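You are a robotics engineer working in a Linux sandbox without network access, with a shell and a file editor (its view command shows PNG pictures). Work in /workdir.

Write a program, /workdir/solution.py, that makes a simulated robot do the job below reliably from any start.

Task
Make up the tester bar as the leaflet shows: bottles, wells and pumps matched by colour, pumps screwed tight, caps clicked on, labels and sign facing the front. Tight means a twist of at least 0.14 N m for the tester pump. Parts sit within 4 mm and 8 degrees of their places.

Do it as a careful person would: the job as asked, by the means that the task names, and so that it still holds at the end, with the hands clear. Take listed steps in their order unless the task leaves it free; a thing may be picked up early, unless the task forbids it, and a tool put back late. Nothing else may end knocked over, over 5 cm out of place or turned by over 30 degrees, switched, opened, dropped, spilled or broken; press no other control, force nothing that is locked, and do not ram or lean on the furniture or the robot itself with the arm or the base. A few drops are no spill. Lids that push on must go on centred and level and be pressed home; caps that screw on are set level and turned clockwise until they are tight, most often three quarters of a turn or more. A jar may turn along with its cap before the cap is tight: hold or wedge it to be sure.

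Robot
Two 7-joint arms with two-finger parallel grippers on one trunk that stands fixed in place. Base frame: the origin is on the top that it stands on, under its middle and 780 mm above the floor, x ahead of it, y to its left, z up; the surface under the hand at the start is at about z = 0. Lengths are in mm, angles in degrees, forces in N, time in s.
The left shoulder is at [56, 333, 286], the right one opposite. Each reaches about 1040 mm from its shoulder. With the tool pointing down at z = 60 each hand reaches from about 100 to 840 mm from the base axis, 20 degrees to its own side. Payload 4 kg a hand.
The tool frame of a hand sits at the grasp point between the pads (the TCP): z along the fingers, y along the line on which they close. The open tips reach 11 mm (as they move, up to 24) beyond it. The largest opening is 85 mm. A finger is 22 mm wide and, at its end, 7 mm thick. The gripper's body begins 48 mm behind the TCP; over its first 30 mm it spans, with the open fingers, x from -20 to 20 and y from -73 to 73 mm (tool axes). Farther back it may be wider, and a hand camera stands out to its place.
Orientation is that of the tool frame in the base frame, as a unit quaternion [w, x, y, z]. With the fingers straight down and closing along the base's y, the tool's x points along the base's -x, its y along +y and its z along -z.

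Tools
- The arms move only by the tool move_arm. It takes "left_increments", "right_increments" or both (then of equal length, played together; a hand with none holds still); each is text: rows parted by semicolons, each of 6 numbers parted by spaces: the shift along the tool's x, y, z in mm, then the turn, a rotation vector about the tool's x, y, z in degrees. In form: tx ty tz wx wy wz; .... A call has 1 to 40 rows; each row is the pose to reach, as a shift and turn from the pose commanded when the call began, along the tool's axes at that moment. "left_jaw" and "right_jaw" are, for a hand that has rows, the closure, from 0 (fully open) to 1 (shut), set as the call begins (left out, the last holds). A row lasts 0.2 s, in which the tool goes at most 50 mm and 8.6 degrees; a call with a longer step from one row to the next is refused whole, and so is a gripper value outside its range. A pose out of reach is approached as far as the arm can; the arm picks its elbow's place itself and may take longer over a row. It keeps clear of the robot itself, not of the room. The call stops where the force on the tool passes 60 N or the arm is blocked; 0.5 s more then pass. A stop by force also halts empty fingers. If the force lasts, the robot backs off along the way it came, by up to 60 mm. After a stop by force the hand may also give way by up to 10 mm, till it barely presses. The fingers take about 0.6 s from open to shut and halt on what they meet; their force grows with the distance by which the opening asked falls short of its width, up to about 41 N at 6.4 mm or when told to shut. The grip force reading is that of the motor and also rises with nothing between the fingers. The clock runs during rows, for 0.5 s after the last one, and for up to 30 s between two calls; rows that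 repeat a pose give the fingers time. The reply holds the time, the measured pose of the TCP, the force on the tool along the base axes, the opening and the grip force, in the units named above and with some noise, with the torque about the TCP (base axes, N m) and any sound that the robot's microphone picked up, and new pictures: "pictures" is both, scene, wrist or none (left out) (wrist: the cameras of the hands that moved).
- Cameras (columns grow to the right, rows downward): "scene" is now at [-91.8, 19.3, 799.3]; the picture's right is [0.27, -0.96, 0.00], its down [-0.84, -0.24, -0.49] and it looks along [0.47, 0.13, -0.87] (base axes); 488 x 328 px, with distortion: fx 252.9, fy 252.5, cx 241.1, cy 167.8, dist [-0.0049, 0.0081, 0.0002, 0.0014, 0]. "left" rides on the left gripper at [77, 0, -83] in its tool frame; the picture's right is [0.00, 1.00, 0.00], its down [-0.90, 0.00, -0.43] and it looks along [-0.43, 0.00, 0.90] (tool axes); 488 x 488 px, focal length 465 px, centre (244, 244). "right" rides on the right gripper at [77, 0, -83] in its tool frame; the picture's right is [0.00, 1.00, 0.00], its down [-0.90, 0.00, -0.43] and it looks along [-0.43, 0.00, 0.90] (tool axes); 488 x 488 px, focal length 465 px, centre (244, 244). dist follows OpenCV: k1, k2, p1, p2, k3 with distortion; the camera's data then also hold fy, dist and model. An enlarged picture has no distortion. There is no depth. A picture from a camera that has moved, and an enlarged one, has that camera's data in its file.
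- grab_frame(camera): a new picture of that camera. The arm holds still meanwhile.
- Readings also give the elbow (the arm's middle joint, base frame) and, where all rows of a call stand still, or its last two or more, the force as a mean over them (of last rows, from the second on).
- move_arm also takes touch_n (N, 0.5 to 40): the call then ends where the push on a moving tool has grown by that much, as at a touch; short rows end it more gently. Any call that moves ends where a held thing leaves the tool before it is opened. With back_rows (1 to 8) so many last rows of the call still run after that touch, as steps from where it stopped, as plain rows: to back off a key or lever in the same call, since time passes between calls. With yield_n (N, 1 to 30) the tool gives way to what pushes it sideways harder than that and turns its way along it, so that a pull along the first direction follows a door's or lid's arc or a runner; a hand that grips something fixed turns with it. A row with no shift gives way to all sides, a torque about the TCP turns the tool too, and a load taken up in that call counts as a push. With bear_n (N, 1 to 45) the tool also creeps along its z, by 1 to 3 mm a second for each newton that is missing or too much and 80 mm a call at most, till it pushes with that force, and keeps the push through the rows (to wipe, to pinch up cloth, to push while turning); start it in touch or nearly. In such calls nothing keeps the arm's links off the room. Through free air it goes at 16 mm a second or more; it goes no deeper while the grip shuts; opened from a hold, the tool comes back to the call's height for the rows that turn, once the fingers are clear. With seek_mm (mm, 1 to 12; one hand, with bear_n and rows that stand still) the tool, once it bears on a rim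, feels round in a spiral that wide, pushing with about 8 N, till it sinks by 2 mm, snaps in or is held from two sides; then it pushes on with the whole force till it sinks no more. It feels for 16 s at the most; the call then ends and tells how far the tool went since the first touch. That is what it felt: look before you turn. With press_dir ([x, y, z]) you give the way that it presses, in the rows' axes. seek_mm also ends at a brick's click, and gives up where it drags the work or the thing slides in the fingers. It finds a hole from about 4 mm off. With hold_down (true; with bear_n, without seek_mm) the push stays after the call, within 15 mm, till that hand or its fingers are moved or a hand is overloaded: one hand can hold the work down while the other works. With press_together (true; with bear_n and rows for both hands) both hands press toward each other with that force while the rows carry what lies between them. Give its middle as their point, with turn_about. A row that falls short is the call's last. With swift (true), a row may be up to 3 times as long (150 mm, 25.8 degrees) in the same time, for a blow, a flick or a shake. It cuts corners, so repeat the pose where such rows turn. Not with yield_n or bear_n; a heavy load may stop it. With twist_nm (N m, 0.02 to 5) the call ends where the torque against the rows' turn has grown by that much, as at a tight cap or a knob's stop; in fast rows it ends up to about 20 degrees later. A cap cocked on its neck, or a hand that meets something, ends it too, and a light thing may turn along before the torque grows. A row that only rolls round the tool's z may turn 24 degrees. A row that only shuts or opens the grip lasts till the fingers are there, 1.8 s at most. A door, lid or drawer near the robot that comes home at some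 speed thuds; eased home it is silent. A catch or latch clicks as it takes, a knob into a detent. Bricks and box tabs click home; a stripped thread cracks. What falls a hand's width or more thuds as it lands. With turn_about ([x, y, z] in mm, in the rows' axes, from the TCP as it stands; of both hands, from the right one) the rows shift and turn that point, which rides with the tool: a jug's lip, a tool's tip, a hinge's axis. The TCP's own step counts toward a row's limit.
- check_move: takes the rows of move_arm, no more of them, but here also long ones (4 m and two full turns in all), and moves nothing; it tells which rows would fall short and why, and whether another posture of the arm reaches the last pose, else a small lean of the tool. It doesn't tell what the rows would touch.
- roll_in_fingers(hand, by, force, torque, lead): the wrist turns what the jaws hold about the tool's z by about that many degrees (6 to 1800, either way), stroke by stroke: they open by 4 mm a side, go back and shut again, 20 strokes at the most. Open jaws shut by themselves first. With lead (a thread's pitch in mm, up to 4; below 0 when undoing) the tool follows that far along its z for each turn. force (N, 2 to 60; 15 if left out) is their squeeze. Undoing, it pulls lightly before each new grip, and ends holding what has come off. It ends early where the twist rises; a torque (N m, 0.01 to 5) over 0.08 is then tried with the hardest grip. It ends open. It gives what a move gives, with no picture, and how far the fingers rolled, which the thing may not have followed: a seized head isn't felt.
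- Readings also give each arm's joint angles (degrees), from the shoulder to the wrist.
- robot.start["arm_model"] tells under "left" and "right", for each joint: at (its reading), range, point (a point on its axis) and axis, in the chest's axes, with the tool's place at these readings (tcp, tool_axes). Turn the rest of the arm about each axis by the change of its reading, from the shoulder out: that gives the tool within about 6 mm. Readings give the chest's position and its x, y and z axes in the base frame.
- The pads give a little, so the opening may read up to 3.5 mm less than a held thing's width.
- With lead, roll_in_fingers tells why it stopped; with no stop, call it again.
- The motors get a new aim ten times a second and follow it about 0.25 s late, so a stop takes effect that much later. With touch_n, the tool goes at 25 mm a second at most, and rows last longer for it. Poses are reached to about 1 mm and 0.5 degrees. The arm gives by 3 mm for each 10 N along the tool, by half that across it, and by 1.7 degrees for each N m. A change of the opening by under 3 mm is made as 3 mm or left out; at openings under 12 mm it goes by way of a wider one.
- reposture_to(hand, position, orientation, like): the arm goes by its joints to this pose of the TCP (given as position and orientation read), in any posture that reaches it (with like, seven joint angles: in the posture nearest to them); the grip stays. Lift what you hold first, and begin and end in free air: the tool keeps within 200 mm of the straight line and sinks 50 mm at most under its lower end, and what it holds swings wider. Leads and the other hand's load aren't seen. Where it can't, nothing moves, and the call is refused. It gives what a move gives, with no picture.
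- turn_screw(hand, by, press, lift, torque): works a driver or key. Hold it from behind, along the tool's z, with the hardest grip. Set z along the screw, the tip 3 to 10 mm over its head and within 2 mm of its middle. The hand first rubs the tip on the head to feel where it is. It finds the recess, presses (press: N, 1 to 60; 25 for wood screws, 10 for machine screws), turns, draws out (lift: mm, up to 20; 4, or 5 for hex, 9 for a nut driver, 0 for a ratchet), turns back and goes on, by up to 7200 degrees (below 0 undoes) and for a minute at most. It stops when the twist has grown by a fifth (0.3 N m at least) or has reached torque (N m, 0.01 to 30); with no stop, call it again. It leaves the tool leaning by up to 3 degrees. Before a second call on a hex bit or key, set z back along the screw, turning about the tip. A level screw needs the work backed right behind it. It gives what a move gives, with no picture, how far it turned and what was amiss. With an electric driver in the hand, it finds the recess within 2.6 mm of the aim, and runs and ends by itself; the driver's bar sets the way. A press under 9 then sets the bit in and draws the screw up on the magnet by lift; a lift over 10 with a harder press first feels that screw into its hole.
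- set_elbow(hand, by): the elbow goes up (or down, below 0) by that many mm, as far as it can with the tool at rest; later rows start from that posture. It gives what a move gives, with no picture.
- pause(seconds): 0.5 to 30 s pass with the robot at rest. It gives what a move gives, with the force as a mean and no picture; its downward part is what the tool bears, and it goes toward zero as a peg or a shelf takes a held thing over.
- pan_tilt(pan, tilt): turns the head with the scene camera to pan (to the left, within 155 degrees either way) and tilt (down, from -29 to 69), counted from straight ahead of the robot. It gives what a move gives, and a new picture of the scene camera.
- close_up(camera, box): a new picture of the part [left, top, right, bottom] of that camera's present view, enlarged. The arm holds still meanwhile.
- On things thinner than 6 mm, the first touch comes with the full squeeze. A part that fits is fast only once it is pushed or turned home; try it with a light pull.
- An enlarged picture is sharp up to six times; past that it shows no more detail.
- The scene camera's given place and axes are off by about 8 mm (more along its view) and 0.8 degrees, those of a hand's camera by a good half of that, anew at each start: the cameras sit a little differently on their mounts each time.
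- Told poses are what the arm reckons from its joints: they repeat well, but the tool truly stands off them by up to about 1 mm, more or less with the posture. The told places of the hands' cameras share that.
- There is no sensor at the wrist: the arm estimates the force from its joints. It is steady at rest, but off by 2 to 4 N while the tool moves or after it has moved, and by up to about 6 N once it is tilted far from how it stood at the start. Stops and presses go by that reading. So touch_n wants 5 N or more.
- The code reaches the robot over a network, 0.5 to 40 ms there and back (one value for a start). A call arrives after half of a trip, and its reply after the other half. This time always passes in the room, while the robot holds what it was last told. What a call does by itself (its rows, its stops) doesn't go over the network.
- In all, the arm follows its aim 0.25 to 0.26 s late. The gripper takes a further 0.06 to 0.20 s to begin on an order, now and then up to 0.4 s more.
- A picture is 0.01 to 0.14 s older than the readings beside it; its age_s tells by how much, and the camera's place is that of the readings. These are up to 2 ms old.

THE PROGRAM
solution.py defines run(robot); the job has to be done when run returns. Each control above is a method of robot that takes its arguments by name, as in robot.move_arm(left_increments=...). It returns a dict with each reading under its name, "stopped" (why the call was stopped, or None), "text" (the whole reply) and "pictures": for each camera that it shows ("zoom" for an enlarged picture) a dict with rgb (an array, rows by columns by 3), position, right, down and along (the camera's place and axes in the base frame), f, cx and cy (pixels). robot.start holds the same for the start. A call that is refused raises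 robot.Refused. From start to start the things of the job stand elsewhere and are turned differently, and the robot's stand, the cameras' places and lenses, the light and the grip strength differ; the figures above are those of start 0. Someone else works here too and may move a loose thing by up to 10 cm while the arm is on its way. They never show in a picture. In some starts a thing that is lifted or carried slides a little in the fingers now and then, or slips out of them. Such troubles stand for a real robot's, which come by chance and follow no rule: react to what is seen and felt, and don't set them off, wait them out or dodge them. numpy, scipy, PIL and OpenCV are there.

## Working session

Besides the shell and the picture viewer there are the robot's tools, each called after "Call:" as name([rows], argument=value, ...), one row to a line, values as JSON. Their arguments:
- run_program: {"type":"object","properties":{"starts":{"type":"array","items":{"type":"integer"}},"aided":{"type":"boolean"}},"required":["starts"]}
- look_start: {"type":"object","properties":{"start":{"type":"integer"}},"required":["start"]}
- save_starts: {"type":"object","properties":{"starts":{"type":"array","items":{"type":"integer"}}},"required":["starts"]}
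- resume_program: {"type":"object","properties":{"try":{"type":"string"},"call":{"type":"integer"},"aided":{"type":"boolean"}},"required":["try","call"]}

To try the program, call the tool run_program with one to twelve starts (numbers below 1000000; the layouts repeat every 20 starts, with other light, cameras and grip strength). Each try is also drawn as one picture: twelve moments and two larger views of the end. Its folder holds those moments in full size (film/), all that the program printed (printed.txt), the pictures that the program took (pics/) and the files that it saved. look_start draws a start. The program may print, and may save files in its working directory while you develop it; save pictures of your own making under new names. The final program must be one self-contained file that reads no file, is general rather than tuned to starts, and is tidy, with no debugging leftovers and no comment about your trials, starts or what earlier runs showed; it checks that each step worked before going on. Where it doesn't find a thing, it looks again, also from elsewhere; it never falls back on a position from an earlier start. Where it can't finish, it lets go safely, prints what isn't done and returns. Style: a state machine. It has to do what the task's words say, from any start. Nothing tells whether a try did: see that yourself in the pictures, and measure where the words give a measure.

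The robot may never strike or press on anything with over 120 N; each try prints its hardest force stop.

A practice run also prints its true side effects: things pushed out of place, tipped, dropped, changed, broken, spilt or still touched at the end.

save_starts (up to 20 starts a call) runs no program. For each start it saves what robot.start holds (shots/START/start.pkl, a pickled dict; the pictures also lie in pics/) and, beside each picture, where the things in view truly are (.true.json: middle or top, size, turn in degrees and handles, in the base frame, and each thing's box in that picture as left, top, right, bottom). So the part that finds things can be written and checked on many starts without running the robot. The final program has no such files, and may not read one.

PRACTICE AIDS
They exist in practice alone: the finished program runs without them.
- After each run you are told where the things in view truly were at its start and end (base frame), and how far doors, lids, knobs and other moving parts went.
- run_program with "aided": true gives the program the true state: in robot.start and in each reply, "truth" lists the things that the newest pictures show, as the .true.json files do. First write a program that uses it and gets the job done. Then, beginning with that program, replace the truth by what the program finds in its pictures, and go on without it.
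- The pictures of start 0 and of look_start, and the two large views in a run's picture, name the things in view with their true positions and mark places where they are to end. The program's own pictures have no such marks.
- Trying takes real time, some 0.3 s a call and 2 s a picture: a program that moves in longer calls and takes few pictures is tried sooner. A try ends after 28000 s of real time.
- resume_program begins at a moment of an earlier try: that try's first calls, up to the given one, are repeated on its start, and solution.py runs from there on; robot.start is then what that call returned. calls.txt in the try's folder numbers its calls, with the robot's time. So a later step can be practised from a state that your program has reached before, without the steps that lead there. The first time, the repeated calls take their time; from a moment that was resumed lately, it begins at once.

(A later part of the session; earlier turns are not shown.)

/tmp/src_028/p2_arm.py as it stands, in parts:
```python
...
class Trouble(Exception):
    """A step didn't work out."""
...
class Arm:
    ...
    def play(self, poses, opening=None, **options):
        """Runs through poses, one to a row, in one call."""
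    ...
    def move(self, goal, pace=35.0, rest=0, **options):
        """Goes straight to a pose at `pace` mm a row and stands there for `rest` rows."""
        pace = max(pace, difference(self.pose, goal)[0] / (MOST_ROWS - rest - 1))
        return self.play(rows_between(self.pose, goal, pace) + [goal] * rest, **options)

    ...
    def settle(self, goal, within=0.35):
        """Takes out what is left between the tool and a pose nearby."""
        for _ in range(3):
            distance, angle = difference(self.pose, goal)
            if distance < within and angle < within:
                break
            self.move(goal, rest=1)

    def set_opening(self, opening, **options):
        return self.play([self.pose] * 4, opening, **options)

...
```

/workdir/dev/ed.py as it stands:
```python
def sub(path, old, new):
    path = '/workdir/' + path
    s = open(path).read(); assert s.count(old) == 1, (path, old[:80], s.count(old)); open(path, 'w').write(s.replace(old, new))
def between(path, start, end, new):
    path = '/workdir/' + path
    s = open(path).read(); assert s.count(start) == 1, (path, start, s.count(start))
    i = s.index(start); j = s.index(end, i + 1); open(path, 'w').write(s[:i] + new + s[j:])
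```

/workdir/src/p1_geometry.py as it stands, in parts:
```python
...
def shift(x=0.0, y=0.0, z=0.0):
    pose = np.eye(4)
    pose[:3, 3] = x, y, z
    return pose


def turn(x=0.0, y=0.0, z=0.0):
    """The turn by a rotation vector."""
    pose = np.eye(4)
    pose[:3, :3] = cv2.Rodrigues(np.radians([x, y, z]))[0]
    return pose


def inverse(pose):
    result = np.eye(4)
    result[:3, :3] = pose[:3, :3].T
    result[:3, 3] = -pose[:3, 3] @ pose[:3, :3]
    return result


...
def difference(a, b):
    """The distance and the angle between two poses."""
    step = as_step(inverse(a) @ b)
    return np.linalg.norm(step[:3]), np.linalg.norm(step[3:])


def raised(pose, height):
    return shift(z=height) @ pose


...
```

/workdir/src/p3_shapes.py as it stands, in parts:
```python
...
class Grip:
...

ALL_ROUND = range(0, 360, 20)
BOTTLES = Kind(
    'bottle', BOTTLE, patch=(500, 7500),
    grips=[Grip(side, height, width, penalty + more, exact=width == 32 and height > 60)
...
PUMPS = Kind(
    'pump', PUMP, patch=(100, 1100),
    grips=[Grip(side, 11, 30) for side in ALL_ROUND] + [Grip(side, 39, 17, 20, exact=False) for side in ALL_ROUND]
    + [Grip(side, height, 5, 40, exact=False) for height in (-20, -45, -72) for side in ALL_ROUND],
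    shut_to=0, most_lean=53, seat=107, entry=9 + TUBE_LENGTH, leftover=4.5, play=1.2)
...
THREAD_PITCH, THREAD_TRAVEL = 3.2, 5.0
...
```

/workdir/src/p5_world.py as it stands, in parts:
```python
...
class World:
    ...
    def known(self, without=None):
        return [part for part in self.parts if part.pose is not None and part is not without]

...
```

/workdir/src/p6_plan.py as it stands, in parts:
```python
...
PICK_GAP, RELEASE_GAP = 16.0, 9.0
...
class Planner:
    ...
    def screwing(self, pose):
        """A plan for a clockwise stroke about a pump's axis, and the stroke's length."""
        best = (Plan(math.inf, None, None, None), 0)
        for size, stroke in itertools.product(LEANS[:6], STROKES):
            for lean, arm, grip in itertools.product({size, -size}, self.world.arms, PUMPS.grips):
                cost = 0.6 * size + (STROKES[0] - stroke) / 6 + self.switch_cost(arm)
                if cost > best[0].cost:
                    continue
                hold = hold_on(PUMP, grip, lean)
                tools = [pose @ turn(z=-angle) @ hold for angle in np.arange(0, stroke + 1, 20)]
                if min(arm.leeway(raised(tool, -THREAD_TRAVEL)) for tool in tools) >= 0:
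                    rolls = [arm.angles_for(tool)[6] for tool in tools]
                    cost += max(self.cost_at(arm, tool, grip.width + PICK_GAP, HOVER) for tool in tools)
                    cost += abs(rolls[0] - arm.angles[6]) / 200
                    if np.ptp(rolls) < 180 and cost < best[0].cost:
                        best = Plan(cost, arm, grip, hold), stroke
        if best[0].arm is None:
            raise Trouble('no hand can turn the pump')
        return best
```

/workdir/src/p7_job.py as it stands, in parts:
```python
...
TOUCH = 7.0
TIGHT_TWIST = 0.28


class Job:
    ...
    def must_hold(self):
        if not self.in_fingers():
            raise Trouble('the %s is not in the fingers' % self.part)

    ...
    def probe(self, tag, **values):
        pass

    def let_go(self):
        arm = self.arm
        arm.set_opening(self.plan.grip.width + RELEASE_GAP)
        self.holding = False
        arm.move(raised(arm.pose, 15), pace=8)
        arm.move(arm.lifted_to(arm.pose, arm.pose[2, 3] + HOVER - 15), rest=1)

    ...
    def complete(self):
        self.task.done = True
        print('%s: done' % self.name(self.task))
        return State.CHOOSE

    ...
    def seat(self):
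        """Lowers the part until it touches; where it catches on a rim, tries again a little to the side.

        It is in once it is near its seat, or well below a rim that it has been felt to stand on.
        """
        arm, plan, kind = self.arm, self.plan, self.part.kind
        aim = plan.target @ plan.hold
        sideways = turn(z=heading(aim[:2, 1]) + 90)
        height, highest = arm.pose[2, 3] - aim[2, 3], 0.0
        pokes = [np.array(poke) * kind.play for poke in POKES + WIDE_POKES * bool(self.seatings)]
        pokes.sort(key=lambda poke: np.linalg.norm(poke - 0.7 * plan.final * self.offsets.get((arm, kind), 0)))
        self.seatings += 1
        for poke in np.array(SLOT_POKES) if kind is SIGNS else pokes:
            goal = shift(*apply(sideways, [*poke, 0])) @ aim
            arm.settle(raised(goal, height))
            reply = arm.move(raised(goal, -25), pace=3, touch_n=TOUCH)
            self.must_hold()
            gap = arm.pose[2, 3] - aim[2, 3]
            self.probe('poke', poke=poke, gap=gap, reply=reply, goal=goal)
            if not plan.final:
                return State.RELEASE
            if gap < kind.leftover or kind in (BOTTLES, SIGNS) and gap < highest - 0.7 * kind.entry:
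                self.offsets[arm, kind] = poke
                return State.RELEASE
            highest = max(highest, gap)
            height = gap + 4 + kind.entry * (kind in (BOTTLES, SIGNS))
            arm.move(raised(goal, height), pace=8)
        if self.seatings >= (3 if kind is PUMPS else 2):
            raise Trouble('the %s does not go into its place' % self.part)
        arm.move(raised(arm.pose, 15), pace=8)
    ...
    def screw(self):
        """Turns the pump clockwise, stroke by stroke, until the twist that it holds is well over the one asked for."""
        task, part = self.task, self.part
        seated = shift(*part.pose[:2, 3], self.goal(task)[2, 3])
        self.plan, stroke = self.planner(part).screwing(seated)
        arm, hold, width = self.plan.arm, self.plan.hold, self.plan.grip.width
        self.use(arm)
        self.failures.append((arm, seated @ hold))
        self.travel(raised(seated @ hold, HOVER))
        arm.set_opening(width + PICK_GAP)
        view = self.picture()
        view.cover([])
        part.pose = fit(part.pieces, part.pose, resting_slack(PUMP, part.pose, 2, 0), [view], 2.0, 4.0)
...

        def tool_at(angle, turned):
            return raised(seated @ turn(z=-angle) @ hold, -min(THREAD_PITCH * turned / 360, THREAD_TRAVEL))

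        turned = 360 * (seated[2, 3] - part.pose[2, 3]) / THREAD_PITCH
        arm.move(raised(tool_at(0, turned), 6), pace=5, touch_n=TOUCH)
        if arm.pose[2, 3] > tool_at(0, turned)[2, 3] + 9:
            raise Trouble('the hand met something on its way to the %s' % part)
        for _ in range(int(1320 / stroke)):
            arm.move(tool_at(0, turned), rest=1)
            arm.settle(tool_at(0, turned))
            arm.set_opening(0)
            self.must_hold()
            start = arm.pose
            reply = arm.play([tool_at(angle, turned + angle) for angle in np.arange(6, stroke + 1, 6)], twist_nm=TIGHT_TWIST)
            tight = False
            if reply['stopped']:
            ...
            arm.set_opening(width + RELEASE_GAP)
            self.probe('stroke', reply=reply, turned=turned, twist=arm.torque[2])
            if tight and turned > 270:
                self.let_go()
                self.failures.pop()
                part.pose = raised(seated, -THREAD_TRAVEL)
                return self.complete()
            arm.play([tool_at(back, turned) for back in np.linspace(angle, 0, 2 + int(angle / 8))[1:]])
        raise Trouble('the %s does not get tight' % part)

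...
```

Call:
resume_program(try="028_start56", call=368)

```text
start 56: the program ran to its end; ended at 689 s after 96 calls; force stops 0; side effects: none; picture: runs/031_start56/film.png
truly, at the start (base frame, mm): tester bottle middle [335.0, 615.0, 66.0], turned -82.0 degrees; tester bottle middle [413.0, 610.0, 66.0], turned -104.0 degrees; tester bottle middle [340.0, 525.0, 66.0], turned -70.0 degrees; tester bottle middle [415.0, 522.0, 66.0], turned -96.0 degrees; tester sign middle [245.0, 575.0, 29.0], turned -90.0 degrees; tester pump middle [440.0, -171.0, 79.0], turned -90.0 degrees; dust cap middle [217.0, -168.0, 25.0], turned 180.0 degrees; tester pump middle [370.0, -171.0, 79.0], turned -90.0 degrees; dust cap middle [217.0, -240.0, 25.0], turned 180.0 degrees; tester pump middle [440.0, -241.0, 79.0], turned -90.0 degrees; dust cap middle [281.0, -168.0, 25.0], turned 180.0 degrees; tester pump middle [370.0, -241.0, 79.0], turned -90.0 degrees; dust cap middle [281.0, -240.0, 25.0], turned 180.0 degrees; conditioner bottle middle [577.0, 154.0, 161.0], turned -88.0 degrees; flip lid middle [655.0, 65.0, 265.0], turned to -0.0 degrees (shut 0.0, open 165.0); flip lid middle [655.0, -107.0, 270.0], turned to -0.0 degrees (shut 0.0, open 165.0)
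truly, at the end (base frame, mm): tester bottle middle [260.0, 386.0, 82.0], turned -88.0 degrees; tester bottle middle [260.0, 308.0, 82.0], turned -89.0 degrees; tester bottle middle [259.0, 231.0, 82.0], turned -91.0 degrees; tester bottle middle [260.0, 153.0, 82.0], turned -93.0 degrees; tester sign middle [245.0, 575.0, 29.0], turned -90.0 degrees; tester pump middle [440.0, -171.0, 79.0], turned -90.0 degrees; dust cap middle [217.0, -168.0, 25.0], turned 180.0 degrees; tester pump middle [370.0, -171.0, 79.0], turned -90.0 degrees; dust cap middle [217.0, -240.0, 25.0], turned 180.0 degrees; tester pump middle [440.0, -241.0, 79.0], turned -90.0 degrees; dust cap middle [281.0, -168.0, 25.0], turned 180.0 degrees; tester pump middle [260.0, 153.0, 107.0], turned 147.0 degrees; dust cap middle [281.0, -240.0, 25.0], turned 180.0 degrees; kit board middle [345.0, 200.0, 49.0], turned -90.0 degrees; tester bar middle [243.0, 270.0, 29.0], turned -90.0 degrees; leaflet middle [425.0, 251.0, 133.0], turned -92.0 degrees
truly, parts that move: flip lid turns from 0 (shut) to 165 (open) degrees: -0 at the start, -0 to -0 on the way, -0 at the end; flip lid turns from 0 (shut) to 165 (open) degrees: -0 at the start, -0 to -0 on the way, -0 at the end; flip lid turns from 0 (shut) to 165 (open) degrees: -0 at the start, -0 to -0 on the way, -0 at the end; price checker switch slides from 0 (shut) to 14 (open) mm: 0 at the start, 0 to 0 on the way, 0 at the end; flip lid turns from 0 (shut) to 165 (open) degrees: -0 at the start, -0 to -0 on the way, -0 at the end; ticket printer switch slides from 0 (shut) to 14 (open) mm: 0 at the start, 0 to 0 on the way, 0 at the end; print key slides from 0 (shut) to 4 (open) mm: -0 at the start, -0 to -0 on the way, -0 at the end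; flip lid turns from 0 (shut) to 165 (open) degrees: 0 at the start, 0 to 0 on the way, 0 at the end
left 16.8 179.7437921712985 39.3
closed 0.0 [-0.05 -0.05 -0.04 -0.04]
  after -0.01
turned 11.9 [-0.02 -0.02 -0.02 -0.02]
  after -0.07
turned 24.1 [-0.09 -0.09 -0.09 -0.1 ]
  after -0.06
turned 36.1 [-0.08 -0.08 -0.09 -0.08]
  after -0.1
open 36.1 [-0.1 -0.1 -0.1 -0.1]
  after -0.11
closed 36.1 [-0.1  -0.11 -0.1  -0.11]
  after 0.07
turned 40.1 [0.05 0.05 0.04]
  after -0.03
turned 43.9 [-0.06 -0.06 -0.06]
  after -0.07
turned 48.0 [-0.09 -0.09 -0.1 ]
  after 0.01
turned 51.7 [-0.02 -0.03 -0.04]
  after 0.03
turned 55.9 [0.01 0.   0.  ]
  after 0.08
turned 59.8 [0.06 0.04 0.03]
  after 0.06
turned 63.9 [0.04 0.04 0.03]
  after 0.04
turned 67.8 [0.02 0.01 0.  ]
  after -0.2
open 68.3 [-0.21 -0.2  -0.2  -0.2 ]
  after -0.14
closed 68.3 [-0.13 -0.13 -0.13 -0.14]
  after 0.08
turned 76.8 [0.07 0.05 0.04 0.03]
  after -0.14
open 77.2 [-0.13 -0.14 -0.14 -0.14]
  after -0.14
closed 77.2 [-0.14 -0.14 -0.14 -0.14]
clock: 678.9
left_position: [260.1, 153.4, 180.5]
left_orientation: [-0.001, 0.981, 0.193, 0.002]
left_contact_force: [-0.3, 0.1, 1.4]
left_wrist_torque: [0.05, -0.06, -0.13]
left_opening: 16.8
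left_grip_force: 38.7
left_joint angles: [44.7, 5.1, 3.6, 128.1, -0.1, 46.9, -63.4]
left_elbow: [91.2, 306.8, 705.1]
right_position: [170.0, -710.3, 379.7]
right_orientation: [0.002, 0.94, -0.342, 0.002]
right_contact_force: [1.3, -1.4, -1.3]
right_wrist_torque: [0.13, 0.14, -0.12]
right_opening: 85.3
right_grip_force: 0.1
right_joint angles: [-71.5, 10.9, 3.3, 80.9, -0.7, 88.0, 34.8]
right_elbow: [79.8, -407.1, 699.1]
left joints allow a turn about the tool's z of: [240.0, -110.0]
chest position: [-0.1, 0.2, 285.8]
chest axes: [[1.0, 0.0, 0.0], [0.0, 1.0, 0.0], [0.0, 0.0, 1.0]]
head pan, tilt: [28.6, 68.7]
stopped in row 3 (left hand): the torque grew by the amount asked; the commanded pose is no
turned 77.7 [-0.14 -0.15 -0.14 -0.14]
  after -0.15
open 77.7 [-0.14 -0.14 -0.14 -0.14]
```

```bash
cd /workdir && grep -n "PICK\|TROUBLE\|grip\|target\|poke\|closed" runs/028_start40/log.txt | sed -n 18,75p | cut -c1-200
```

```text
38:TROUBLE #224 carry the left arm fell short of its aim (stopped in row 11 (left hand): the held thing left the tool; the commanded pose is now the measured one)
45:#258 t=424 cpu=34 PICK left brown bottle at [276.8 489.8  66. ] slant 0 w32.65 cost 8 lean 15/15 side -90/-90 final well 0
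46:  #268 closed open 30.8 F [ 2.5  1.1 -0.4] [-0.  -0.1 -0.2 -0.  -0.1  0.1]
48:  #274 grip [-5.3  0.  19.8 -0.   0.   0. ] m 0.25>0.54 open 30.8 TRUE [-3.7  0.1 19.9] tilt 0
49:  #274 target [-0.1 -0. ] m 0.93
50:  #277 grip [-0.  0.  0. -0.  0. -0.] m 0.69>0.53 open 30.8 TRUE [ 0.4 -0.2  0.7] tilt 0
51:  #277 target [-0.2 -0. ] m 0.92
52:  #280 poke bottle [0. 0.] gap -0.7 lat [0.5 0.5] F [3.4 2.  0.1] touch
58:#332 t=551 cpu=41 PICK right green pump at [ 367.9 -240.7  121. ] slant 0 w30.11 cost 3 lean 0/0 side 40/120 final well 3
59:  #342 closed open 29.7 F [ 2.3  0.8 -1.1] [-0.   0.1  0.2 -0.2 -0.2  0.1]
62:TROUBLE #345 carry the right arm fell short of its aim (stopped in row 16 (right hand): the held thing left the tool; the commanded pose is now the measured one)
68:#375 t=625 cpu=51 PICK right green pump at [273.4  10.2  23. ] slant 90 w30.11 cost 21 lean 37/53 side -62/-80 final well 3
69:  #388 closed open 29.7 F [ 2.6  2.1 -1.8] [ 0.2  0.   0.1 -0.2 -0.2 -0.1]
71:  #394 grip [ 3.5 -0.1 -3.   0.  -1.3  0. ] m 0.46>0.61 open 29.7 TRUE [-1.5 -0.3 -0.7] tilt 0
72:  #394 target [0. 0.] m 0.00
73:  #397 grip [ 0.1 -0.1 -0.2 -0.  -0.1  0.1] m 0.58>0.60 open 29.7 TRUE [-4.  -0.1  1.6] tilt 2
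74:  #397 target [0. 0.] m 0.00
75:  #400 grip [ 0.   0.   0.1  0.   0.  -0.1] m 0.63>0.61 open 29.7 TRUE [-4.5 -0.1  2.1] tilt 2
76:  #400 target [ 1.2 -0.6] m 0.34
77:  #401 poke pump [0. 0.] gap 8.5 lat [0.9 0.2] F [2.3 0.  4. ] touch
78:  #405 poke pump [0.6 1. ] gap 8.6 lat [-0.3  0.4] F [1.3 0.7 2.4] touch
79:  #410 poke pump [-0.6 -1. ] gap 9.0 lat [1.1 0.1] F [1.6 0.7 1.7] touch
80:  #415 poke pump [-0.6  1. ] gap 9.1 lat [-0.8  0.7] F [1.5 0.3 3.7] touch
81:  #420 poke pump [ 0.6 -1. ] gap 8.6 lat [0.  0.2] F [1.8 0.6 4. ] touch
82:  #425 poke pump [1.2 0. ] gap 8.6 lat [-0.3  0.5] F [1.1 0.8 1.7] touch
83:  #430 poke pump [-1.2  0. ] gap 9.0 lat [-0.4 -0.4] F [2.  0.3 2. ] touch
84:  #435 poke pump [2.4 0. ] gap 8.4 lat [0.1 0.2] F [ 0.9 -0.9  4. ] touch
85:  #440 poke pump [-2.4  0. ] gap 9.0 lat [ 0.1 -0.5] F [1.5 1.4 1.2] touch
86:  #445 grip [-0.4 -0.   0.   0.   0.3 -0.3] m 0.63>0.61 open 29.7 TRUE [-3.9 -0.4  1.5] tilt 3
87:  #445 target [0. 0.] m 0.00
88:  #449 grip [-0.1  0.   0.1 -0.   0.2  0.2] m 0.63>0.61 open 29.7 TRUE [-3.5 -0.1  1.6] tilt 2
89:  #449 target [ 1.8 -1.2] m 0.33
90:  #456 poke pump [0. 0.] gap 9.1 lat [0.2 0.4] F [-0.4  1.3  2.3] touch
91:  #460 poke pump [0.6 1. ] gap 9.0 lat [-0.3  0.7] F [ 2.3 -0.2  2.9] touch
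92:  #465 poke pump [-0.6 -1. ] gap 9.1 lat [-0.1  0. ] F [1.3 1.9 2. ] touch
93:  #470 poke pump [-0.6  1. ] gap 8.9 lat [-0.1  0.1] F [ 1.8 -0.4  4.4] touch
94:  #475 poke pump [ 0.6 -1. ] gap 8.7 lat [ 1.  -0.3] F [1.1 0.7 1.4] touch
95:  #480 poke pump [1.2 0. ] gap 8.7 lat [0.6 1.1] F [0.7 1.4 1.4] touch
96:  #485 poke pump [-1.2  0. ] gap 9.0 lat [-0.2  0.1] F [1.7 1.1 2.6] touch
97:  #490 poke pump [1.8 1. ] gap 8.3 lat [ 0.3 -0.1] F [0.8 3.  1.5] touch
98:  #495 poke pump [-1.8 -1. ] gap 9.3 lat [-0.3  0.1] F [0.3 2.7 3.2] touch
99:  #500 poke pump [-1.8  1. ] gap 9.3 lat [-0.5  0.3] F [1.3 0.2 1.8] touch
100:  #505 poke pump [ 1.8 -1. ] gap 8.8 lat [-0.6 -0.2] F [2.3 0.5 2.5] touch
101:  #510 poke pump [0. 2.] gap 8.8 lat [-0.6  0.3] F [2.9 1.5 3.7] touch
102:  #514 poke pump [ 0. -2.] gap 8.9 lat [ 0.2 -0.3] F [ 1.3 -0.3  3.3] touch
103:  #519 poke pump [2.4 0. ] gap 8.7 lat [0.6 0.3] F [0.9 2.1 3.4] touch
104:  #524 poke pump [-2.4  0. ] gap 9.1 lat [0.1 0.1] F [2.  1.  3.8] touch
105:  #529 poke pump [3.6 0. ] gap 8.3 lat [-0.6  0.8] F [1.1 0.  1.6] touch
106:  #532 poke pump [-3.6  0. ] gap 9.4 lat [-0.4 -0.2] F [1.4 0.1 2.5] touch
107:  #537 poke pump [4.8 0. ] gap 8.3 lat [0.3 0.9] F [1.  0.9 3.4] touch
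108:  #542 poke pump [-4.8  0. ] gap 9.8 lat [0.3 0.2] F [2.1 0.  2.5] touch
109:  #547 grip [ 0.1 -0.1 -0.1  0.   0.  -0.4] m 0.61>0.62 open 29.7 TRUE [-3.8 -0.   1.3] tilt 0
110:  #547 target [0. 0.] m 0.00
111:  #551 grip [ 0.1 -0.   0.  -0.   0.   0. ] m 0.61>0.63 open 29.7 TRUE [-4.   0.6  1.7] tilt 1
112:  #551 target [1.2 0.4] m 0.37
113:  #558 poke pump [0. 0.] gap 7.9 lat [0.2 0.2] F [1.5 1.8 1.6] touch
114:  #563 poke pump [0.6 1. ] gap 7.7 lat [-0.1  0.6] F [2.  1.  3.3] touch
115:  #566 poke pump [-0.6 -1. ] gap 7.9 lat [0.2 0. ] F [1.7 0.5 1.9] touch
```

```bash
cd /workdir && cat > /tmp/e1.py <<'E'
import sys; sys.path.insert(0, 'dev')
from ed import *
sub('src/p6_plan.py', "for lean, arm, grip in itertools.product({size, -size}, self.world.arms, PUMPS.grips):",
    "for lean, arm, grip in itertools.product({size, -size}, self.world.arms, COLLAR_GRIPS):")
sub('src/p3_shapes.py', "ALL_ROUND = range(0, 360, 20)\n", "ALL_ROUND = range(0, 360, 20)\nCOLLAR_GRIPS = [Grip(side, 11, 30) for side in ALL_ROUND]\n")
sub('src/p3_shapes.py', "grips=[Grip(side, 11, 30) for side in ALL_ROUND] + [Grip(side, 39", "grips=COLLAR_GRIPS + [Grip(side, 39")
sub('src/p7_job.py', "TIGHT_TWIST = 0.28\n", "STOP_TWIST, TIGHT_TWIST = 0.28, 0.22\n")
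between('src/p7_job.py', "        for _ in range(int(1320 / stroke)):", "        raise Trouble('the %s does not get tight' % part)", '''        for _ in range(4 + int(1200 / stroke)):
            arm.move(tool_at(0, turned), rest=1)
            arm.settle(tool_at(0, turned))
            arm.set_opening(0)
            self.must_hold()
            start, axis = arm.pose, shift(*seated[:3, 3])
            if arm.play([tool_at(angle, turned + angle) for angle in np.arange(6, stroke + 1, 6)], twist_nm=STOP_TWIST)['stopped']:
                arm.play([axis @ turn(z=-angle) @ inverse(axis) @ arm.pose for angle in (1, 2, 3, 4, 5, 5)])
            angle, held = difference(start, arm.pose)[1], arm.torque[2]
            turned += angle
            part.pose = raised(seated, -min(THREAD_PITCH * turned / 360, THREAD_TRAVEL))
            reply = arm.set_opening(width + RELEASE_GAP)
            self.probe('stroke', reply=reply, turned=turned, twist=held - arm.torque[2])
            if held - arm.torque[2] > TIGHT_TWIST and turned > 360:
                self.let_go()
                self.failures.pop()
                part.pose = raised(seated, -THREAD_TRAVEL)
                return self.complete()
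            arm.play([tool_at(back, turned) for back in np.linspace(angle, 0, 2 + int(angle / 8))[1:]])
''')
sub('src/p7_job.py', '''        """Turns the pump clockwise, stroke by stroke, until the twist that it holds is well over the one asked for."""''',
 '''        """Turns the pump clockwise, stroke by stroke, until the twist that it holds is well over the one asked for.

        The torque reading shifts with every move, so the twist is taken as its drop when the fingers open.
        """''')
sub('src/p7_job.py', '''        It is in once it is near its seat, or well below a rim that it has been felt to stand on.
''', '''        It is in once it is near its seat, or well below a rim that it has been felt to stand on. A pump that
        has stopped just as high all around its neck hangs lower in the fingers than is known.
''')
sub('src/p7_job.py', "            if gap < kind.leftover or kind in", "            if gap < kind.leftover + 7 * (self.seatings > 2) or kind in")
E
python /tmp/e1.py; cat dev/ed.py; grep -n "does not get tight" -B3 -A2 src/p7_job.py; ./build.sh dev
```

```text
def sub(path, old, new):
    path = '/workdir/' + path
    s = open(path).read(); assert s.count(old) == 1, (path, old[:80], s.count(old)); open(path, 'w').write(s.replace(old, new))
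def between(path, start, end, new):
    path = '/workdir/' + path
    s = open(path).read(); assert s.count(start) == 1, (path, start, s.count(start))
    i = s.index(start); j = s.index(end, i + 1); open(path, 'w').write(s[:i] + new + s[j:])
671-                part.pose = raised(seated, -THREAD_TRAVEL)
672-                return self.complete()
673-            arm.play([tool_at(back, turned) for back in np.linspace(angle, 0, 2 + int(angle / 8))[1:]])
674:        raise Trouble('the %s does not get tight' % part)
675-
676-    def press(self):
2303 solution.py
```

Call:
run_program(starts=[25,68,74,56,40], aided=true)

```text
start 25: the program crashed; ended at 156 s after 84 calls; force stops 0; side effects: none; picture: runs/032_start25/film.png
truly, at the start (base frame, mm): tester bottle middle [353.0, 633.0, 66.0], turned -117.0 degrees; tester bottle middle [421.0, 620.0, 66.0], turned 74.0 degrees; tester bottle middle [340.0, 525.0, 66.0], turned -70.0 degrees; tester bottle middle [421.0, 542.0, 66.0], turned 139.0 degrees; tester sign middle [245.0, 575.0, 29.0], turned -90.0 degrees; tester pump middle [440.0, -171.0, 79.0], turned -90.0 degrees; dust cap middle [206.0, -168.0, 21.0], turned 16.0 degrees; tester pump middle [370.0, -171.0, 79.0], turned -90.0 degrees; dust cap middle [217.0, -240.0, 25.0], turned 180.0 degrees; tester pump middle [440.0, -241.0, 79.0], turned -90.0 degrees; dust cap middle [281.0, -168.0, 25.0], turned 180.0 degrees; tester pump middle [370.0, -241.0, 79.0], turned -90.0 degrees; dust cap middle [281.0, -240.0, 25.0], turned 180.0 degrees; conditioner bottle middle [577.0, 507.0, 161.0], turned -90.0 degrees; conditioner bottle middle [592.0, 424.0, 161.0], turned -84.0 degrees; conditioner bottle middle [578.0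, 587.0, 161.0], turned -92.0 degrees
truly, at the end (base frame, mm): tester bottle middle [353.0, 633.0, 66.0], turned -117.0 degrees; tester bottle middle [421.0, 620.0, 66.0], turned 74.0 degrees; tester bottle middle [340.0, 525.0, 66.0], turned -70.0 degrees; tester bottle middle [421.0, 542.0, 66.0], turned 139.0 degrees; tester sign middle [245.0, 575.0, 29.0], turned -90.0 degrees; tester pump middle [440.0, -171.0, 79.0], turned -90.0 degrees; dust cap middle [206.0, -168.0, 21.0], turned 16.0 degrees; tester pump middle [370.0, -171.0, 79.0], turned -90.0 degrees; dust cap middle [217.0, -240.0, 25.0], turned 180.0 degrees; tester pump middle [440.0, -241.0, 79.0], turned -90.0 degrees; dust cap middle [281.0, -168.0, 25.0], turned 180.0 degrees; tester pump middle [370.0, -241.0, 79.0], turned -90.0 degrees; dust cap middle [281.0, -240.0, 25.0], turned 180.0 degrees; conditioner bottle middle [578.0, 587.0, 161.0], turned -92.0 degrees; conditioner bottle middle [577.0, 507.0, 161.0], turned -90.0 degrees; lab beaker middle [395.0, 725.0, 48.0], turned 180.0 degrees
truly, parts that move: flip lid turns from 0 (shut) to 165 (open) degrees: -0 at the start, -0 to -0 on the way, -0 at the end; flip lid turns from 0 (shut) to 165 (open) degrees: -0 at the start, -0 to -0 on the way, -0 at the end; flip lid turns from 0 (shut) to 165 (open) degrees: -0 at the start, -0 to -0 on the way, -0 at the end; flip lid turns from 0 (shut) to 165 (open) degrees: -0 at the start, -0 to -0 on the way, -0 at the end; print key slides from 0 (shut) to 4 (open) mm: -0 at the start, -0 to -0 on the way, -0 at the end
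Traceback (most recent call last):
  File "solution.py", line 2280, in run
    try: job.run()
         ~~~~~~~^^
  File "solution.py", line 1496, in run
    state = getattr(self, state.name.lower())()
  File "solution.py", line 2257, in g
    try: r = f(self)
             ~^^^^^^
  File "solution.py", line 1919, in choose
    self.look_over(parts)
    ~~~~~~~~~~~~~~^^^^^^^
  File "solution.py", line 1704, in look_over
    judged = self.recheck(self.look_at(np.mean(group, 0), 380))
  File "solution.py", line 1693, in recheck
    judged = [part for part in self.world.known() if part.loose and self.world.in_sight(part, view)]
                                                                    ~~~~~~~~~~~~~~~~~~~^^^^^^^^^^^^
  File "solution.py", line 1105, in in_sight
    self.hide_nearer(view, part.middle, [part])
    ~~~~~~~~~~~~~~~~^^^^^^^^^^^^^^^^^^^^^^^^^^^
  File "solution.py", line 1101, in hide_nearer
    view.cover(things + [(RACK_PLATE, self.rack)] * self.by_rack(point, 60))
                        ~~~~~~~~~~~~~~~~~~~~~~~~~~^~~~~~~~~~~~~~~~~~~~~~~~~
TypeError: can't multiply sequence by non-int of type 'numpy.bool'

start 68: the program crashed; ended at 161 s after 85 calls; force stops 0; side effects: none; picture: runs/032_start68/film.png
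truly, at the start (base frame, mm): tester bottle middle [272.0, 605.0, 66.0], turned -171.0 degrees; tester bottle middle [381.0, 607.0, 66.0], turned 21.0 degrees; tester bottle middle [290.0, 525.0, 66.0], turned -70.0 degrees; tester bottle middle [365.0, 522.0, 66.0], turned -96.0 degrees; tester pump middle [390.0, -171.0, 79.0], turned -90.0 degrees; dust cap middle [167.0, -168.0, 25.0], turned 180.0 degrees; tester pump middle [320.0, -171.0, 79.0], turned -90.0 degrees; dust cap middle [167.0, -240.0, 25.0], turned 180.0 degrees; tester pump middle [390.0, -241.0, 79.0], turned -90.0 degrees; dust cap middle [231.0, -168.0, 25.0], turned 180.0 degrees; tester pump middle [320.0, -241.0, 79.0], turned -90.0 degrees; dust cap middle [246.0, -247.0, 21.0], turned -148.0 degrees; conditioner bottle middle [537.0, 492.0, 161.0], turned -95.0 degrees; conditioner bottle middle [539.0, 412.0, 161.0], turned -92.0 degrees; conditioner bottle middle [531.0, 584.0, 161.0], turned -94.0 degrees; conditioner bottle middle [527.0, 335.0, 161.0], turned -90.0 degrees
truly, at the end (base frame, mm): tester bottle middle [272.0, 605.0, 66.0], turned -171.0 degrees; tester bottle middle [381.0, 607.0, 66.0], turned 21.0 degrees; tester bottle middle [290.0, 525.0, 66.0], turned -70.0 degrees; tester bottle middle [365.0, 522.0, 66.0], turned -96.0 degrees; tester sign middle [195.0, 575.0, 29.0], turned -90.0 degrees; tester pump middle [390.0, -171.0, 79.0], turned -90.0 degrees; dust cap middle [167.0, -168.0, 25.0], turned 180.0 degrees; tester pump middle [320.0, -171.0, 79.0], turned -90.0 degrees; dust cap middle [167.0, -240.0, 25.0], turned 180.0 degrees; tester pump middle [390.0, -241.0, 79.0], turned -90.0 degrees; dust cap middle [231.0, -168.0, 25.0], turned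 180.0 degrees; tester pump middle [320.0, -241.0, 79.0], turned -90.0 degrees; dust cap middle [246.0, -247.0, 21.0], turned -148.0 degrees; conditioner bottle middle [531.0, 584.0, 161.0], turned -94.0 degrees; conditioner bottle middle [537.0, 492.0, 161.0], turned -95.0 degrees; lab beaker middle [345.0, 725.0, 48.0], turned 180.0 degrees
truly, parts that move: flip lid turns from 0 (shut) to 165 (open) degrees: -0 at the start, -0 to -0 on the way, -0 at the end; flip lid turns from 0 (shut) to 165 (open) degrees: -0 at the start, -0 to -0 on the way, -0 at the end; flip lid turns from 0 (shut) to 165 (open) degrees: -0 at the start, -0 to -0 on the way, -0 at the end; roll cover turns from 0 (shut) to 110 (open) degrees: -0 at the start, -0 to -0 on the way, -0 at the end
Traceback (most recent call last):
  File "solution.py", line 2280, in run
    try: job.run()
         ~~~~~~~^^
  File "solution.py", line 1496, in run
    state = getattr(self, state.name.lower())()
  File "solution.py", line 2257, in g
    try: r = f(self)
             ~^^^^^^
  File "solution.py", line 1919, in choose
    self.look_over(parts)
    ~~~~~~~~~~~~~~^^^^^^^
  File "solution.py", line 1704, in look_over
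    judged = self.recheck(self.look_at(np.mean(group, 0), 380))
  File "solution.py", line 1693, in recheck
    judged = [part for part in self.world.known() if part.loose and self.world.in_sight(part, view)]
                                                                    ~~~~~~~~~~~~~~~~~~~^^^^^^^^^^^^
  File "solution.py", line 1105, in in_sight
    self.hide_nearer(view, part.middle, [part])
    ~~~~~~~~~~~~~~~~^^^^^^^^^^^^^^^^^^^^^^^^^^^
  File "solution.py", line 1101, in hide_nearer
    view.cover(things + [(RACK_PLATE, self.rack)] * self.by_rack(point, 60))
                        ~~~~~~~~~~~~~~~~~~~~~~~~~~^~~~~~~~~~~~~~~~~~~~~~~~~
TypeError: can't multiply sequence by non-int of type 'numpy.bool'

start 74: the program crashed; ended at 169 s after 84 calls; force stops 0; side effects: none; picture: runs/032_start74/film.png
truly, at the start (base frame, mm): tester bottle middle [363.0, 560.0, 66.0], turned -104.0 degrees; tester bottle middle [290.0, 475.0, 66.0], turned -70.0 degrees; tester bottle middle [365.0, 472.0, 66.0], turned -96.0 degrees; tester sign middle [195.0, 525.0, 29.0], turned -90.0 degrees; tester pump middle [390.0, -221.0, 79.0], turned -90.0 degrees; dust cap middle [167.0, -218.0, 25.0], turned 180.0 degrees; tester pump middle [320.0, -221.0, 79.0], turned -90.0 degrees; dust cap middle [167.0, -290.0, 25.0], turned 180.0 degrees; tester pump middle [390.0, -291.0, 79.0], turned -90.0 degrees; dust cap middle [231.0, -218.0, 25.0], turned 180.0 degrees; tester pump middle [320.0, -291.0, 79.0], turned -90.0 degrees; dust cap middle [221.0, -278.0, 21.0], turned -89.0 degrees; conditioner bottle middle [523.0, 362.0, 161.0], turned -90.0 degrees; conditioner bottle middle [527.0, 285.0, 161.0], turned -90.0 degrees; conditioner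 bottle middle [542.0, 447.0, 161.0], turned -87.0 degrees; conditioner bottle middle [605.0, 359.0, 161.0], turned -92.0 degrees
truly, at the end (base frame, mm): tester bottle middle [273.0, 574.0, 66.0], turned -61.0 degrees; tester bottle middle [363.0, 560.0, 66.0], turned -104.0 degrees; tester bottle middle [290.0, 475.0, 66.0], turned -70.0 degrees; tester bottle middle [365.0, 472.0, 66.0], turned -96.0 degrees; tester sign middle [195.0, 525.0, 29.0], turned -90.0 degrees; tester pump middle [390.0, -221.0, 79.0], turned -90.0 degrees; dust cap middle [167.0, -218.0, 25.0], turned 180.0 degrees; tester pump middle [320.0, -221.0, 79.0], turned -90.0 degrees; dust cap middle [167.0, -290.0, 25.0], turned 180.0 degrees; tester pump middle [390.0, -291.0, 79.0], turned -90.0 degrees; dust cap middle [231.0, -218.0, 25.0], turned 180.0 degrees; tester pump middle [320.0, -291.0, 79.0], turned -90.0 degrees; dust cap middle [221.0, -278.0, 21.0], turned -89.0 degrees; conditioner bottle middle [527.0, 531.0, 161.0], turned -90.0 degrees; conditioner bottle middle [542.0, 447.0, 161.0], turned -87.0 degrees; lab beaker middle [345.0, 675.0, 48.0], turned -180.0 degrees
truly, parts that move: flip lid turns from 0 (shut) to 165 (open) degrees: -0 at the start, -0 to -0 on the way, -0 at the end; flip lid turns from 0 (shut) to 165 (open) degrees: -0 at the start, -0 to -0 on the way, -0 at the end; flip lid turns from 0 (shut) to 165 (open) degrees: -0 at the start, -0 to -0 on the way, -0 at the end; flip lid turns from 0 (shut) to 165 (open) degrees: -0 at the start, -0 to -0 on the way, -0 at the end; price checker switch slides from 0 (shut) to 14 (open) mm: 0 at the start, 0 to 0 on the way, 0 at the end; ticket printer switch slides from 0 (shut) to 14 (open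) mm: 0 at the start, 0 to 0 on the way, 0 at the end
Traceback (most recent call last):
  File "solution.py", line 2280, in run
    try: job.run()
         ~~~~~~~^^
  File "solution.py", line 1496, in run
    state = getattr(self, state.name.lower())()
  File "solution.py", line 2257, in g
    try: r = f(self)
             ~^^^^^^
  File "solution.py", line 1919, in choose
    self.look_over(parts)
    ~~~~~~~~~~~~~~^^^^^^^
  File "solution.py", line 1704, in look_over
    judged = self.recheck(self.look_at(np.mean(group, 0), 380))
  File "solution.py", line 1693, in recheck
    judged = [part for part in self.world.known() if part.loose and self.world.in_sight(part, view)]
                                                                    ~~~~~~~~~~~~~~~~~~~^^^^^^^^^^^^
  File "solution.py", line 1105, in in_sight
    self.hide_nearer(view, part.middle, [part])
    ~~~~~~~~~~~~~~~~^^^^^^^^^^^^^^^^^^^^^^^^^^^
  File "solution.py", line 1101, in hide_nearer
    view.cover(things + [(RACK_PLATE, self.rack)] * self.by_rack(point, 60))
                        ~~~~~~~~~~~~~~~~~~~~~~~~~~^~~~~~~~~~~~~~~~~~~~~~~~~
TypeError: can't multiply sequence by non-int of type 'numpy.bool'

start 56: the program crashed; ended at 150 s after 84 calls; force stops 0; side effects: none; picture: runs/032_start56/film.png
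truly, at the start (base frame, mm): tester bottle middle [335.0, 615.0, 66.0], turned -82.0 degrees; tester bottle middle [413.0, 610.0, 66.0], turned -104.0 degrees; tester bottle middle [340.0, 525.0, 66.0], turned -70.0 degrees; tester bottle middle [415.0, 522.0, 66.0], turned -96.0 degrees; tester sign middle [245.0, 575.0, 29.0], turned -90.0 degrees; tester pump middle [440.0, -171.0, 79.0], turned -90.0 degrees; dust cap middle [217.0, -168.0, 25.0], turned 180.0 degrees; tester pump middle [370.0, -171.0, 79.0], turned -90.0 degrees; dust cap middle [217.0, -240.0, 25.0], turned 180.0 degrees; tester pump middle [440.0, -241.0, 79.0], turned -90.0 degrees; dust cap middle [281.0, -168.0, 25.0], turned 180.0 degrees; tester pump middle [370.0, -241.0, 79.0], turned -90.0 degrees; dust cap middle [281.0, -240.0, 25.0], turned 180.0 degrees; conditioner bottle middle [577.0, 154.0, 161.0], turned -88.0 degrees; flip lid middle [655.0, 65.0, 265.0], turned to -0.0 degrees (shut 0.0, open 165.0); flip lid middle [655.0, -107.0, 270.0], turned to -0.0 degrees (shut 0.0, open 165.0)
truly, at the end (base frame, mm): tester bottle middle [335.0, 615.0, 66.0], turned -82.0 degrees; tester bottle middle [413.0, 610.0, 66.0], turned -104.0 degrees; tester bottle middle [340.0, 525.0, 66.0], turned -70.0 degrees; tester bottle middle [415.0, 522.0, 66.0], turned -96.0 degrees; tester sign middle [245.0, 575.0, 29.0], turned -90.0 degrees; tester pump middle [440.0, -171.0, 79.0], turned -90.0 degrees; dust cap middle [217.0, -168.0, 25.0], turned 180.0 degrees; tester pump middle [370.0, -171.0, 79.0], turned -90.0 degrees; dust cap middle [217.0, -240.0, 25.0], turned 180.0 degrees; tester pump middle [440.0, -241.0, 79.0], turned -90.0 degrees; dust cap middle [281.0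, -168.0, 25.0], turned 180.0 degrees; tester pump middle [370.0, -241.0, 79.0], turned -90.0 degrees; dust cap middle [281.0, -240.0, 25.0], turned 180.0 degrees; conditioner bottle middle [577.0, 583.0, 161.0], turned -88.0 degrees; conditioner bottle middle [580.0, 491.0, 161.0], turned -96.0 degrees; lab beaker middle [395.0, 725.0, 48.0], turned 180.0 degrees
truly, parts that move: flip lid turns from 0 (shut) to 165 (open) degrees: -0 at the start, -0 to -0 on the way, -0 at the end; flip lid turns from 0 (shut) to 165 (open) degrees: -0 at the start, -0 to -0 on the way, -0 at the end; flip lid turns from 0 (shut) to 165 (open) degrees: -0 at the start, -0 to -0 on the way, -0 at the end; price checker switch slides from 0 (shut) to 14 (open) mm: 0 at the start, 0 to 0 on the way, 0 at the end; flip lid turns from 0 (shut) to 165 (open) degrees: -0 at the start, -0 to -0 on the way, -0 at the end; ticket printer switch slides from 0 (shut) to 14 (open) mm: 0 at the start, 0 to 0 on the way, 0 at the end; print key slides from 0 (shut) to 4 (open) mm: -0 at the start, -0 to -0 on the way, -0 at the end
Traceback (most recent call last):
  File "solution.py", line 2280, in run
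    try: job.run()
         ~~~~~~~^^
  File "solution.py", line 1496, in run
    state = getattr(self, state.name.lower())()
  File "solution.py", line 2257, in g
    try: r = f(self)
             ~^^^^^^
  File "solution.py", line 1919, in choose
    self.look_over(parts)
    ~~~~~~~~~~~~~~^^^^^^^
  File "solution.py", line 1704, in look_over
    judged = self.recheck(self.look_at(np.mean(group, 0), 380))
  File "solution.py", line 1693, in recheck
    judged = [part for part in self.world.known() if part.loose and self.world.in_sight(part, view)]
                                                                    ~~~~~~~~~~~~~~~~~~~^^^^^^^^^^^^
  File "solution.py", line 1105, in in_sight
    self.hide_nearer(view, part.middle, [part])
    ~~~~~~~~~~~~~~~~^^^^^^^^^^^^^^^^^^^^^^^^^^^
  File "solution.py", line 1101, in hide_nearer
    view.cover(things + [(RACK_PLATE, self.rack)] * self.by_rack(point, 60))
                        ~~~~~~~~~~~~~~~~~~~~~~~~~~^~~~~~~~~~~~~~~~~~~~~~~~~
TypeError: can't multiply sequence by non-int of type 'numpy.bool'

start 40: the program crashed; ended at 522 s after 314 calls; force stops 0; side effects: none; picture: runs/032_start40/film.png
truly, at the start (base frame, mm): tester bottle middle [335.0, 615.0, 66.0], turned -82.0 degrees; tester bottle middle [413.0, 610.0, 66.0], turned -104.0 degrees; tester bottle middle [340.0, 525.0, 66.0], turned -70.0 degrees; tester bottle middle [415.0, 522.0, 66.0], turned -96.0 degrees; tester sign middle [245.0, 575.0, 29.0], turned -90.0 degrees; tester pump middle [440.0, -171.0, 79.0], turned -90.0 degrees; dust cap middle [217.0, -168.0, 25.0], turned 180.0 degrees; tester pump middle [370.0, -171.0, 79.0], turned -90.0 degrees; dust cap middle [217.0, -240.0, 25.0], turned 180.0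 degrees; tester pump middle [440.0, -241.0, 79.0], turned -90.0 degrees; dust cap middle [281.0, -168.0, 25.0], turned 180.0 degrees; tester pump middle [370.0, -241.0, 79.0], turned -90.0 degrees; dust cap middle [281.0, -240.0, 25.0], turned 180.0 degrees; lab beaker middle [395.0, 725.0, 48.0], turned 180.0 degrees; flip lid middle [655.0, 65.0, 265.0], turned to -0.0 degrees (shut 0.0, open 165.0); conditioner bottle middle [581.0, 158.0, 161.0], turned -89.0 degrees
truly, at the end (base frame, mm): tester bottle middle [260.0, 386.0, 82.0], turned -90.0 degrees; tester bottle middle [260.0, 309.0, 82.0], turned -88.0 degrees; tester bottle middle [259.0, 230.0, 82.0], turned -89.0 degrees; tester bottle middle [260.0, 153.0, 82.0], turned -88.0 degrees; tester sign middle [245.0, 575.0, 29.0], turned -90.0 degrees; tester pump middle [440.0, -171.0, 79.0], turned -90.0 degrees; dust cap middle [217.0, -168.0, 25.0], turned 180.0 degrees; tester pump middle [370.0, -171.0, 79.0], turned -90.0 degrees; dust cap middle [217.0, -240.0, 25.0], turned 180.0 degrees; tester pump middle [440.0, -241.0, 79.0], turned -90.0 degrees; dust cap middle [281.0, -168.0, 25.0], turned 180.0 degrees; tester pump middle [370.0, -241.0, 79.0], turned -90.0 degrees; dust cap middle [281.0, -240.0, 25.0], turned 180.0 degrees; flip lid middle [655.0, -181.0, 270.0], turned to -0.0 degrees (shut 0.0, open 165.0); flip lid middle [655.0, -107.0, 270.0], turned to -0.0 degrees (shut 0.0, open 165.0); shampoo bottle middle [655.0, -181.0, 160.0], turned -88.0 degrees
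truly, parts that move: flip lid turns from 0 (shut) to 165 (open) degrees: -0 at the start, -0 to -0 on the way, 0 at the end; flip lid turns from 0 (shut) to 165 (open) degrees: -0 at the start, -0 to -0 on the way, -0 at the end; flip lid turns from 0 (shut) to 165 (open) degrees: -0 at the start, -0 to -0 on the way, -0 at the end; flip lid turns from 0 (shut) to 165 (open) degrees: -0 at the start, -0 to -0 on the way, -0 at the end; ticket printer switch slides from 0 (shut) to 14 (open) mm: 0 at the start, 0 to 0 on the way, 0 at the end; print key slides from 0 (shut) to 4 (open) mm: -0 at the start, -0 to -0 on the way, -0 at the end; kitchen scale tare button slides from 0 (shut) to 2 (open) mm: -0 at the start, -0 to -0 on the way, -0 at the end
Traceback (most recent call last):
  File "solution.py", line 2280, in run
    try: job.run()
         ~~~~~~~^^
  File "solution.py", line 1496, in run
    state = getattr(self, state.name.lower())()
  File "solution.py", line 2257, in g
    try: r = f(self)
             ~^^^^^^
  File "solution.py", line 1919, in choose
    self.look_over(parts)
    ~~~~~~~~~~~~~~^^^^^^^
  File "solution.py", line 1707, in look_over
    self.search([part for part in parts if not (part.searches and at_hand)])
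    ~~~~~~~~~~~^^^^^^^^^^^^^^^^^^^^^^^^^^^^^^^^^^^^^^^^^^^^^^^^^^^^^^^^^^^^^
  File "solution.py", line 1653, in search
    self.examine(part)
    ~~~~~~~~~~~~^^^^^^
  File "solution.py", line 1667, in examine
    self.world.hide_nearer(view, part.middle, [part])
    ~~~~~~~~~~~~~~~~~~~~~~^^^^^^^^^^^^^^^^^^^^^^^^^^^
  File "solution.py", line 1101, in hide_nearer
    view.cover(things + [(RACK_PLATE, self.rack)] * self.by_rack(point, 60))
                        ~~~~~~~~~~~~~~~~~~~~~~~~~~^~~~~~~~~~~~~~~~~~~~~~~~~
TypeError: can't multiply sequence by non-int of type 'numpy.bool'
```

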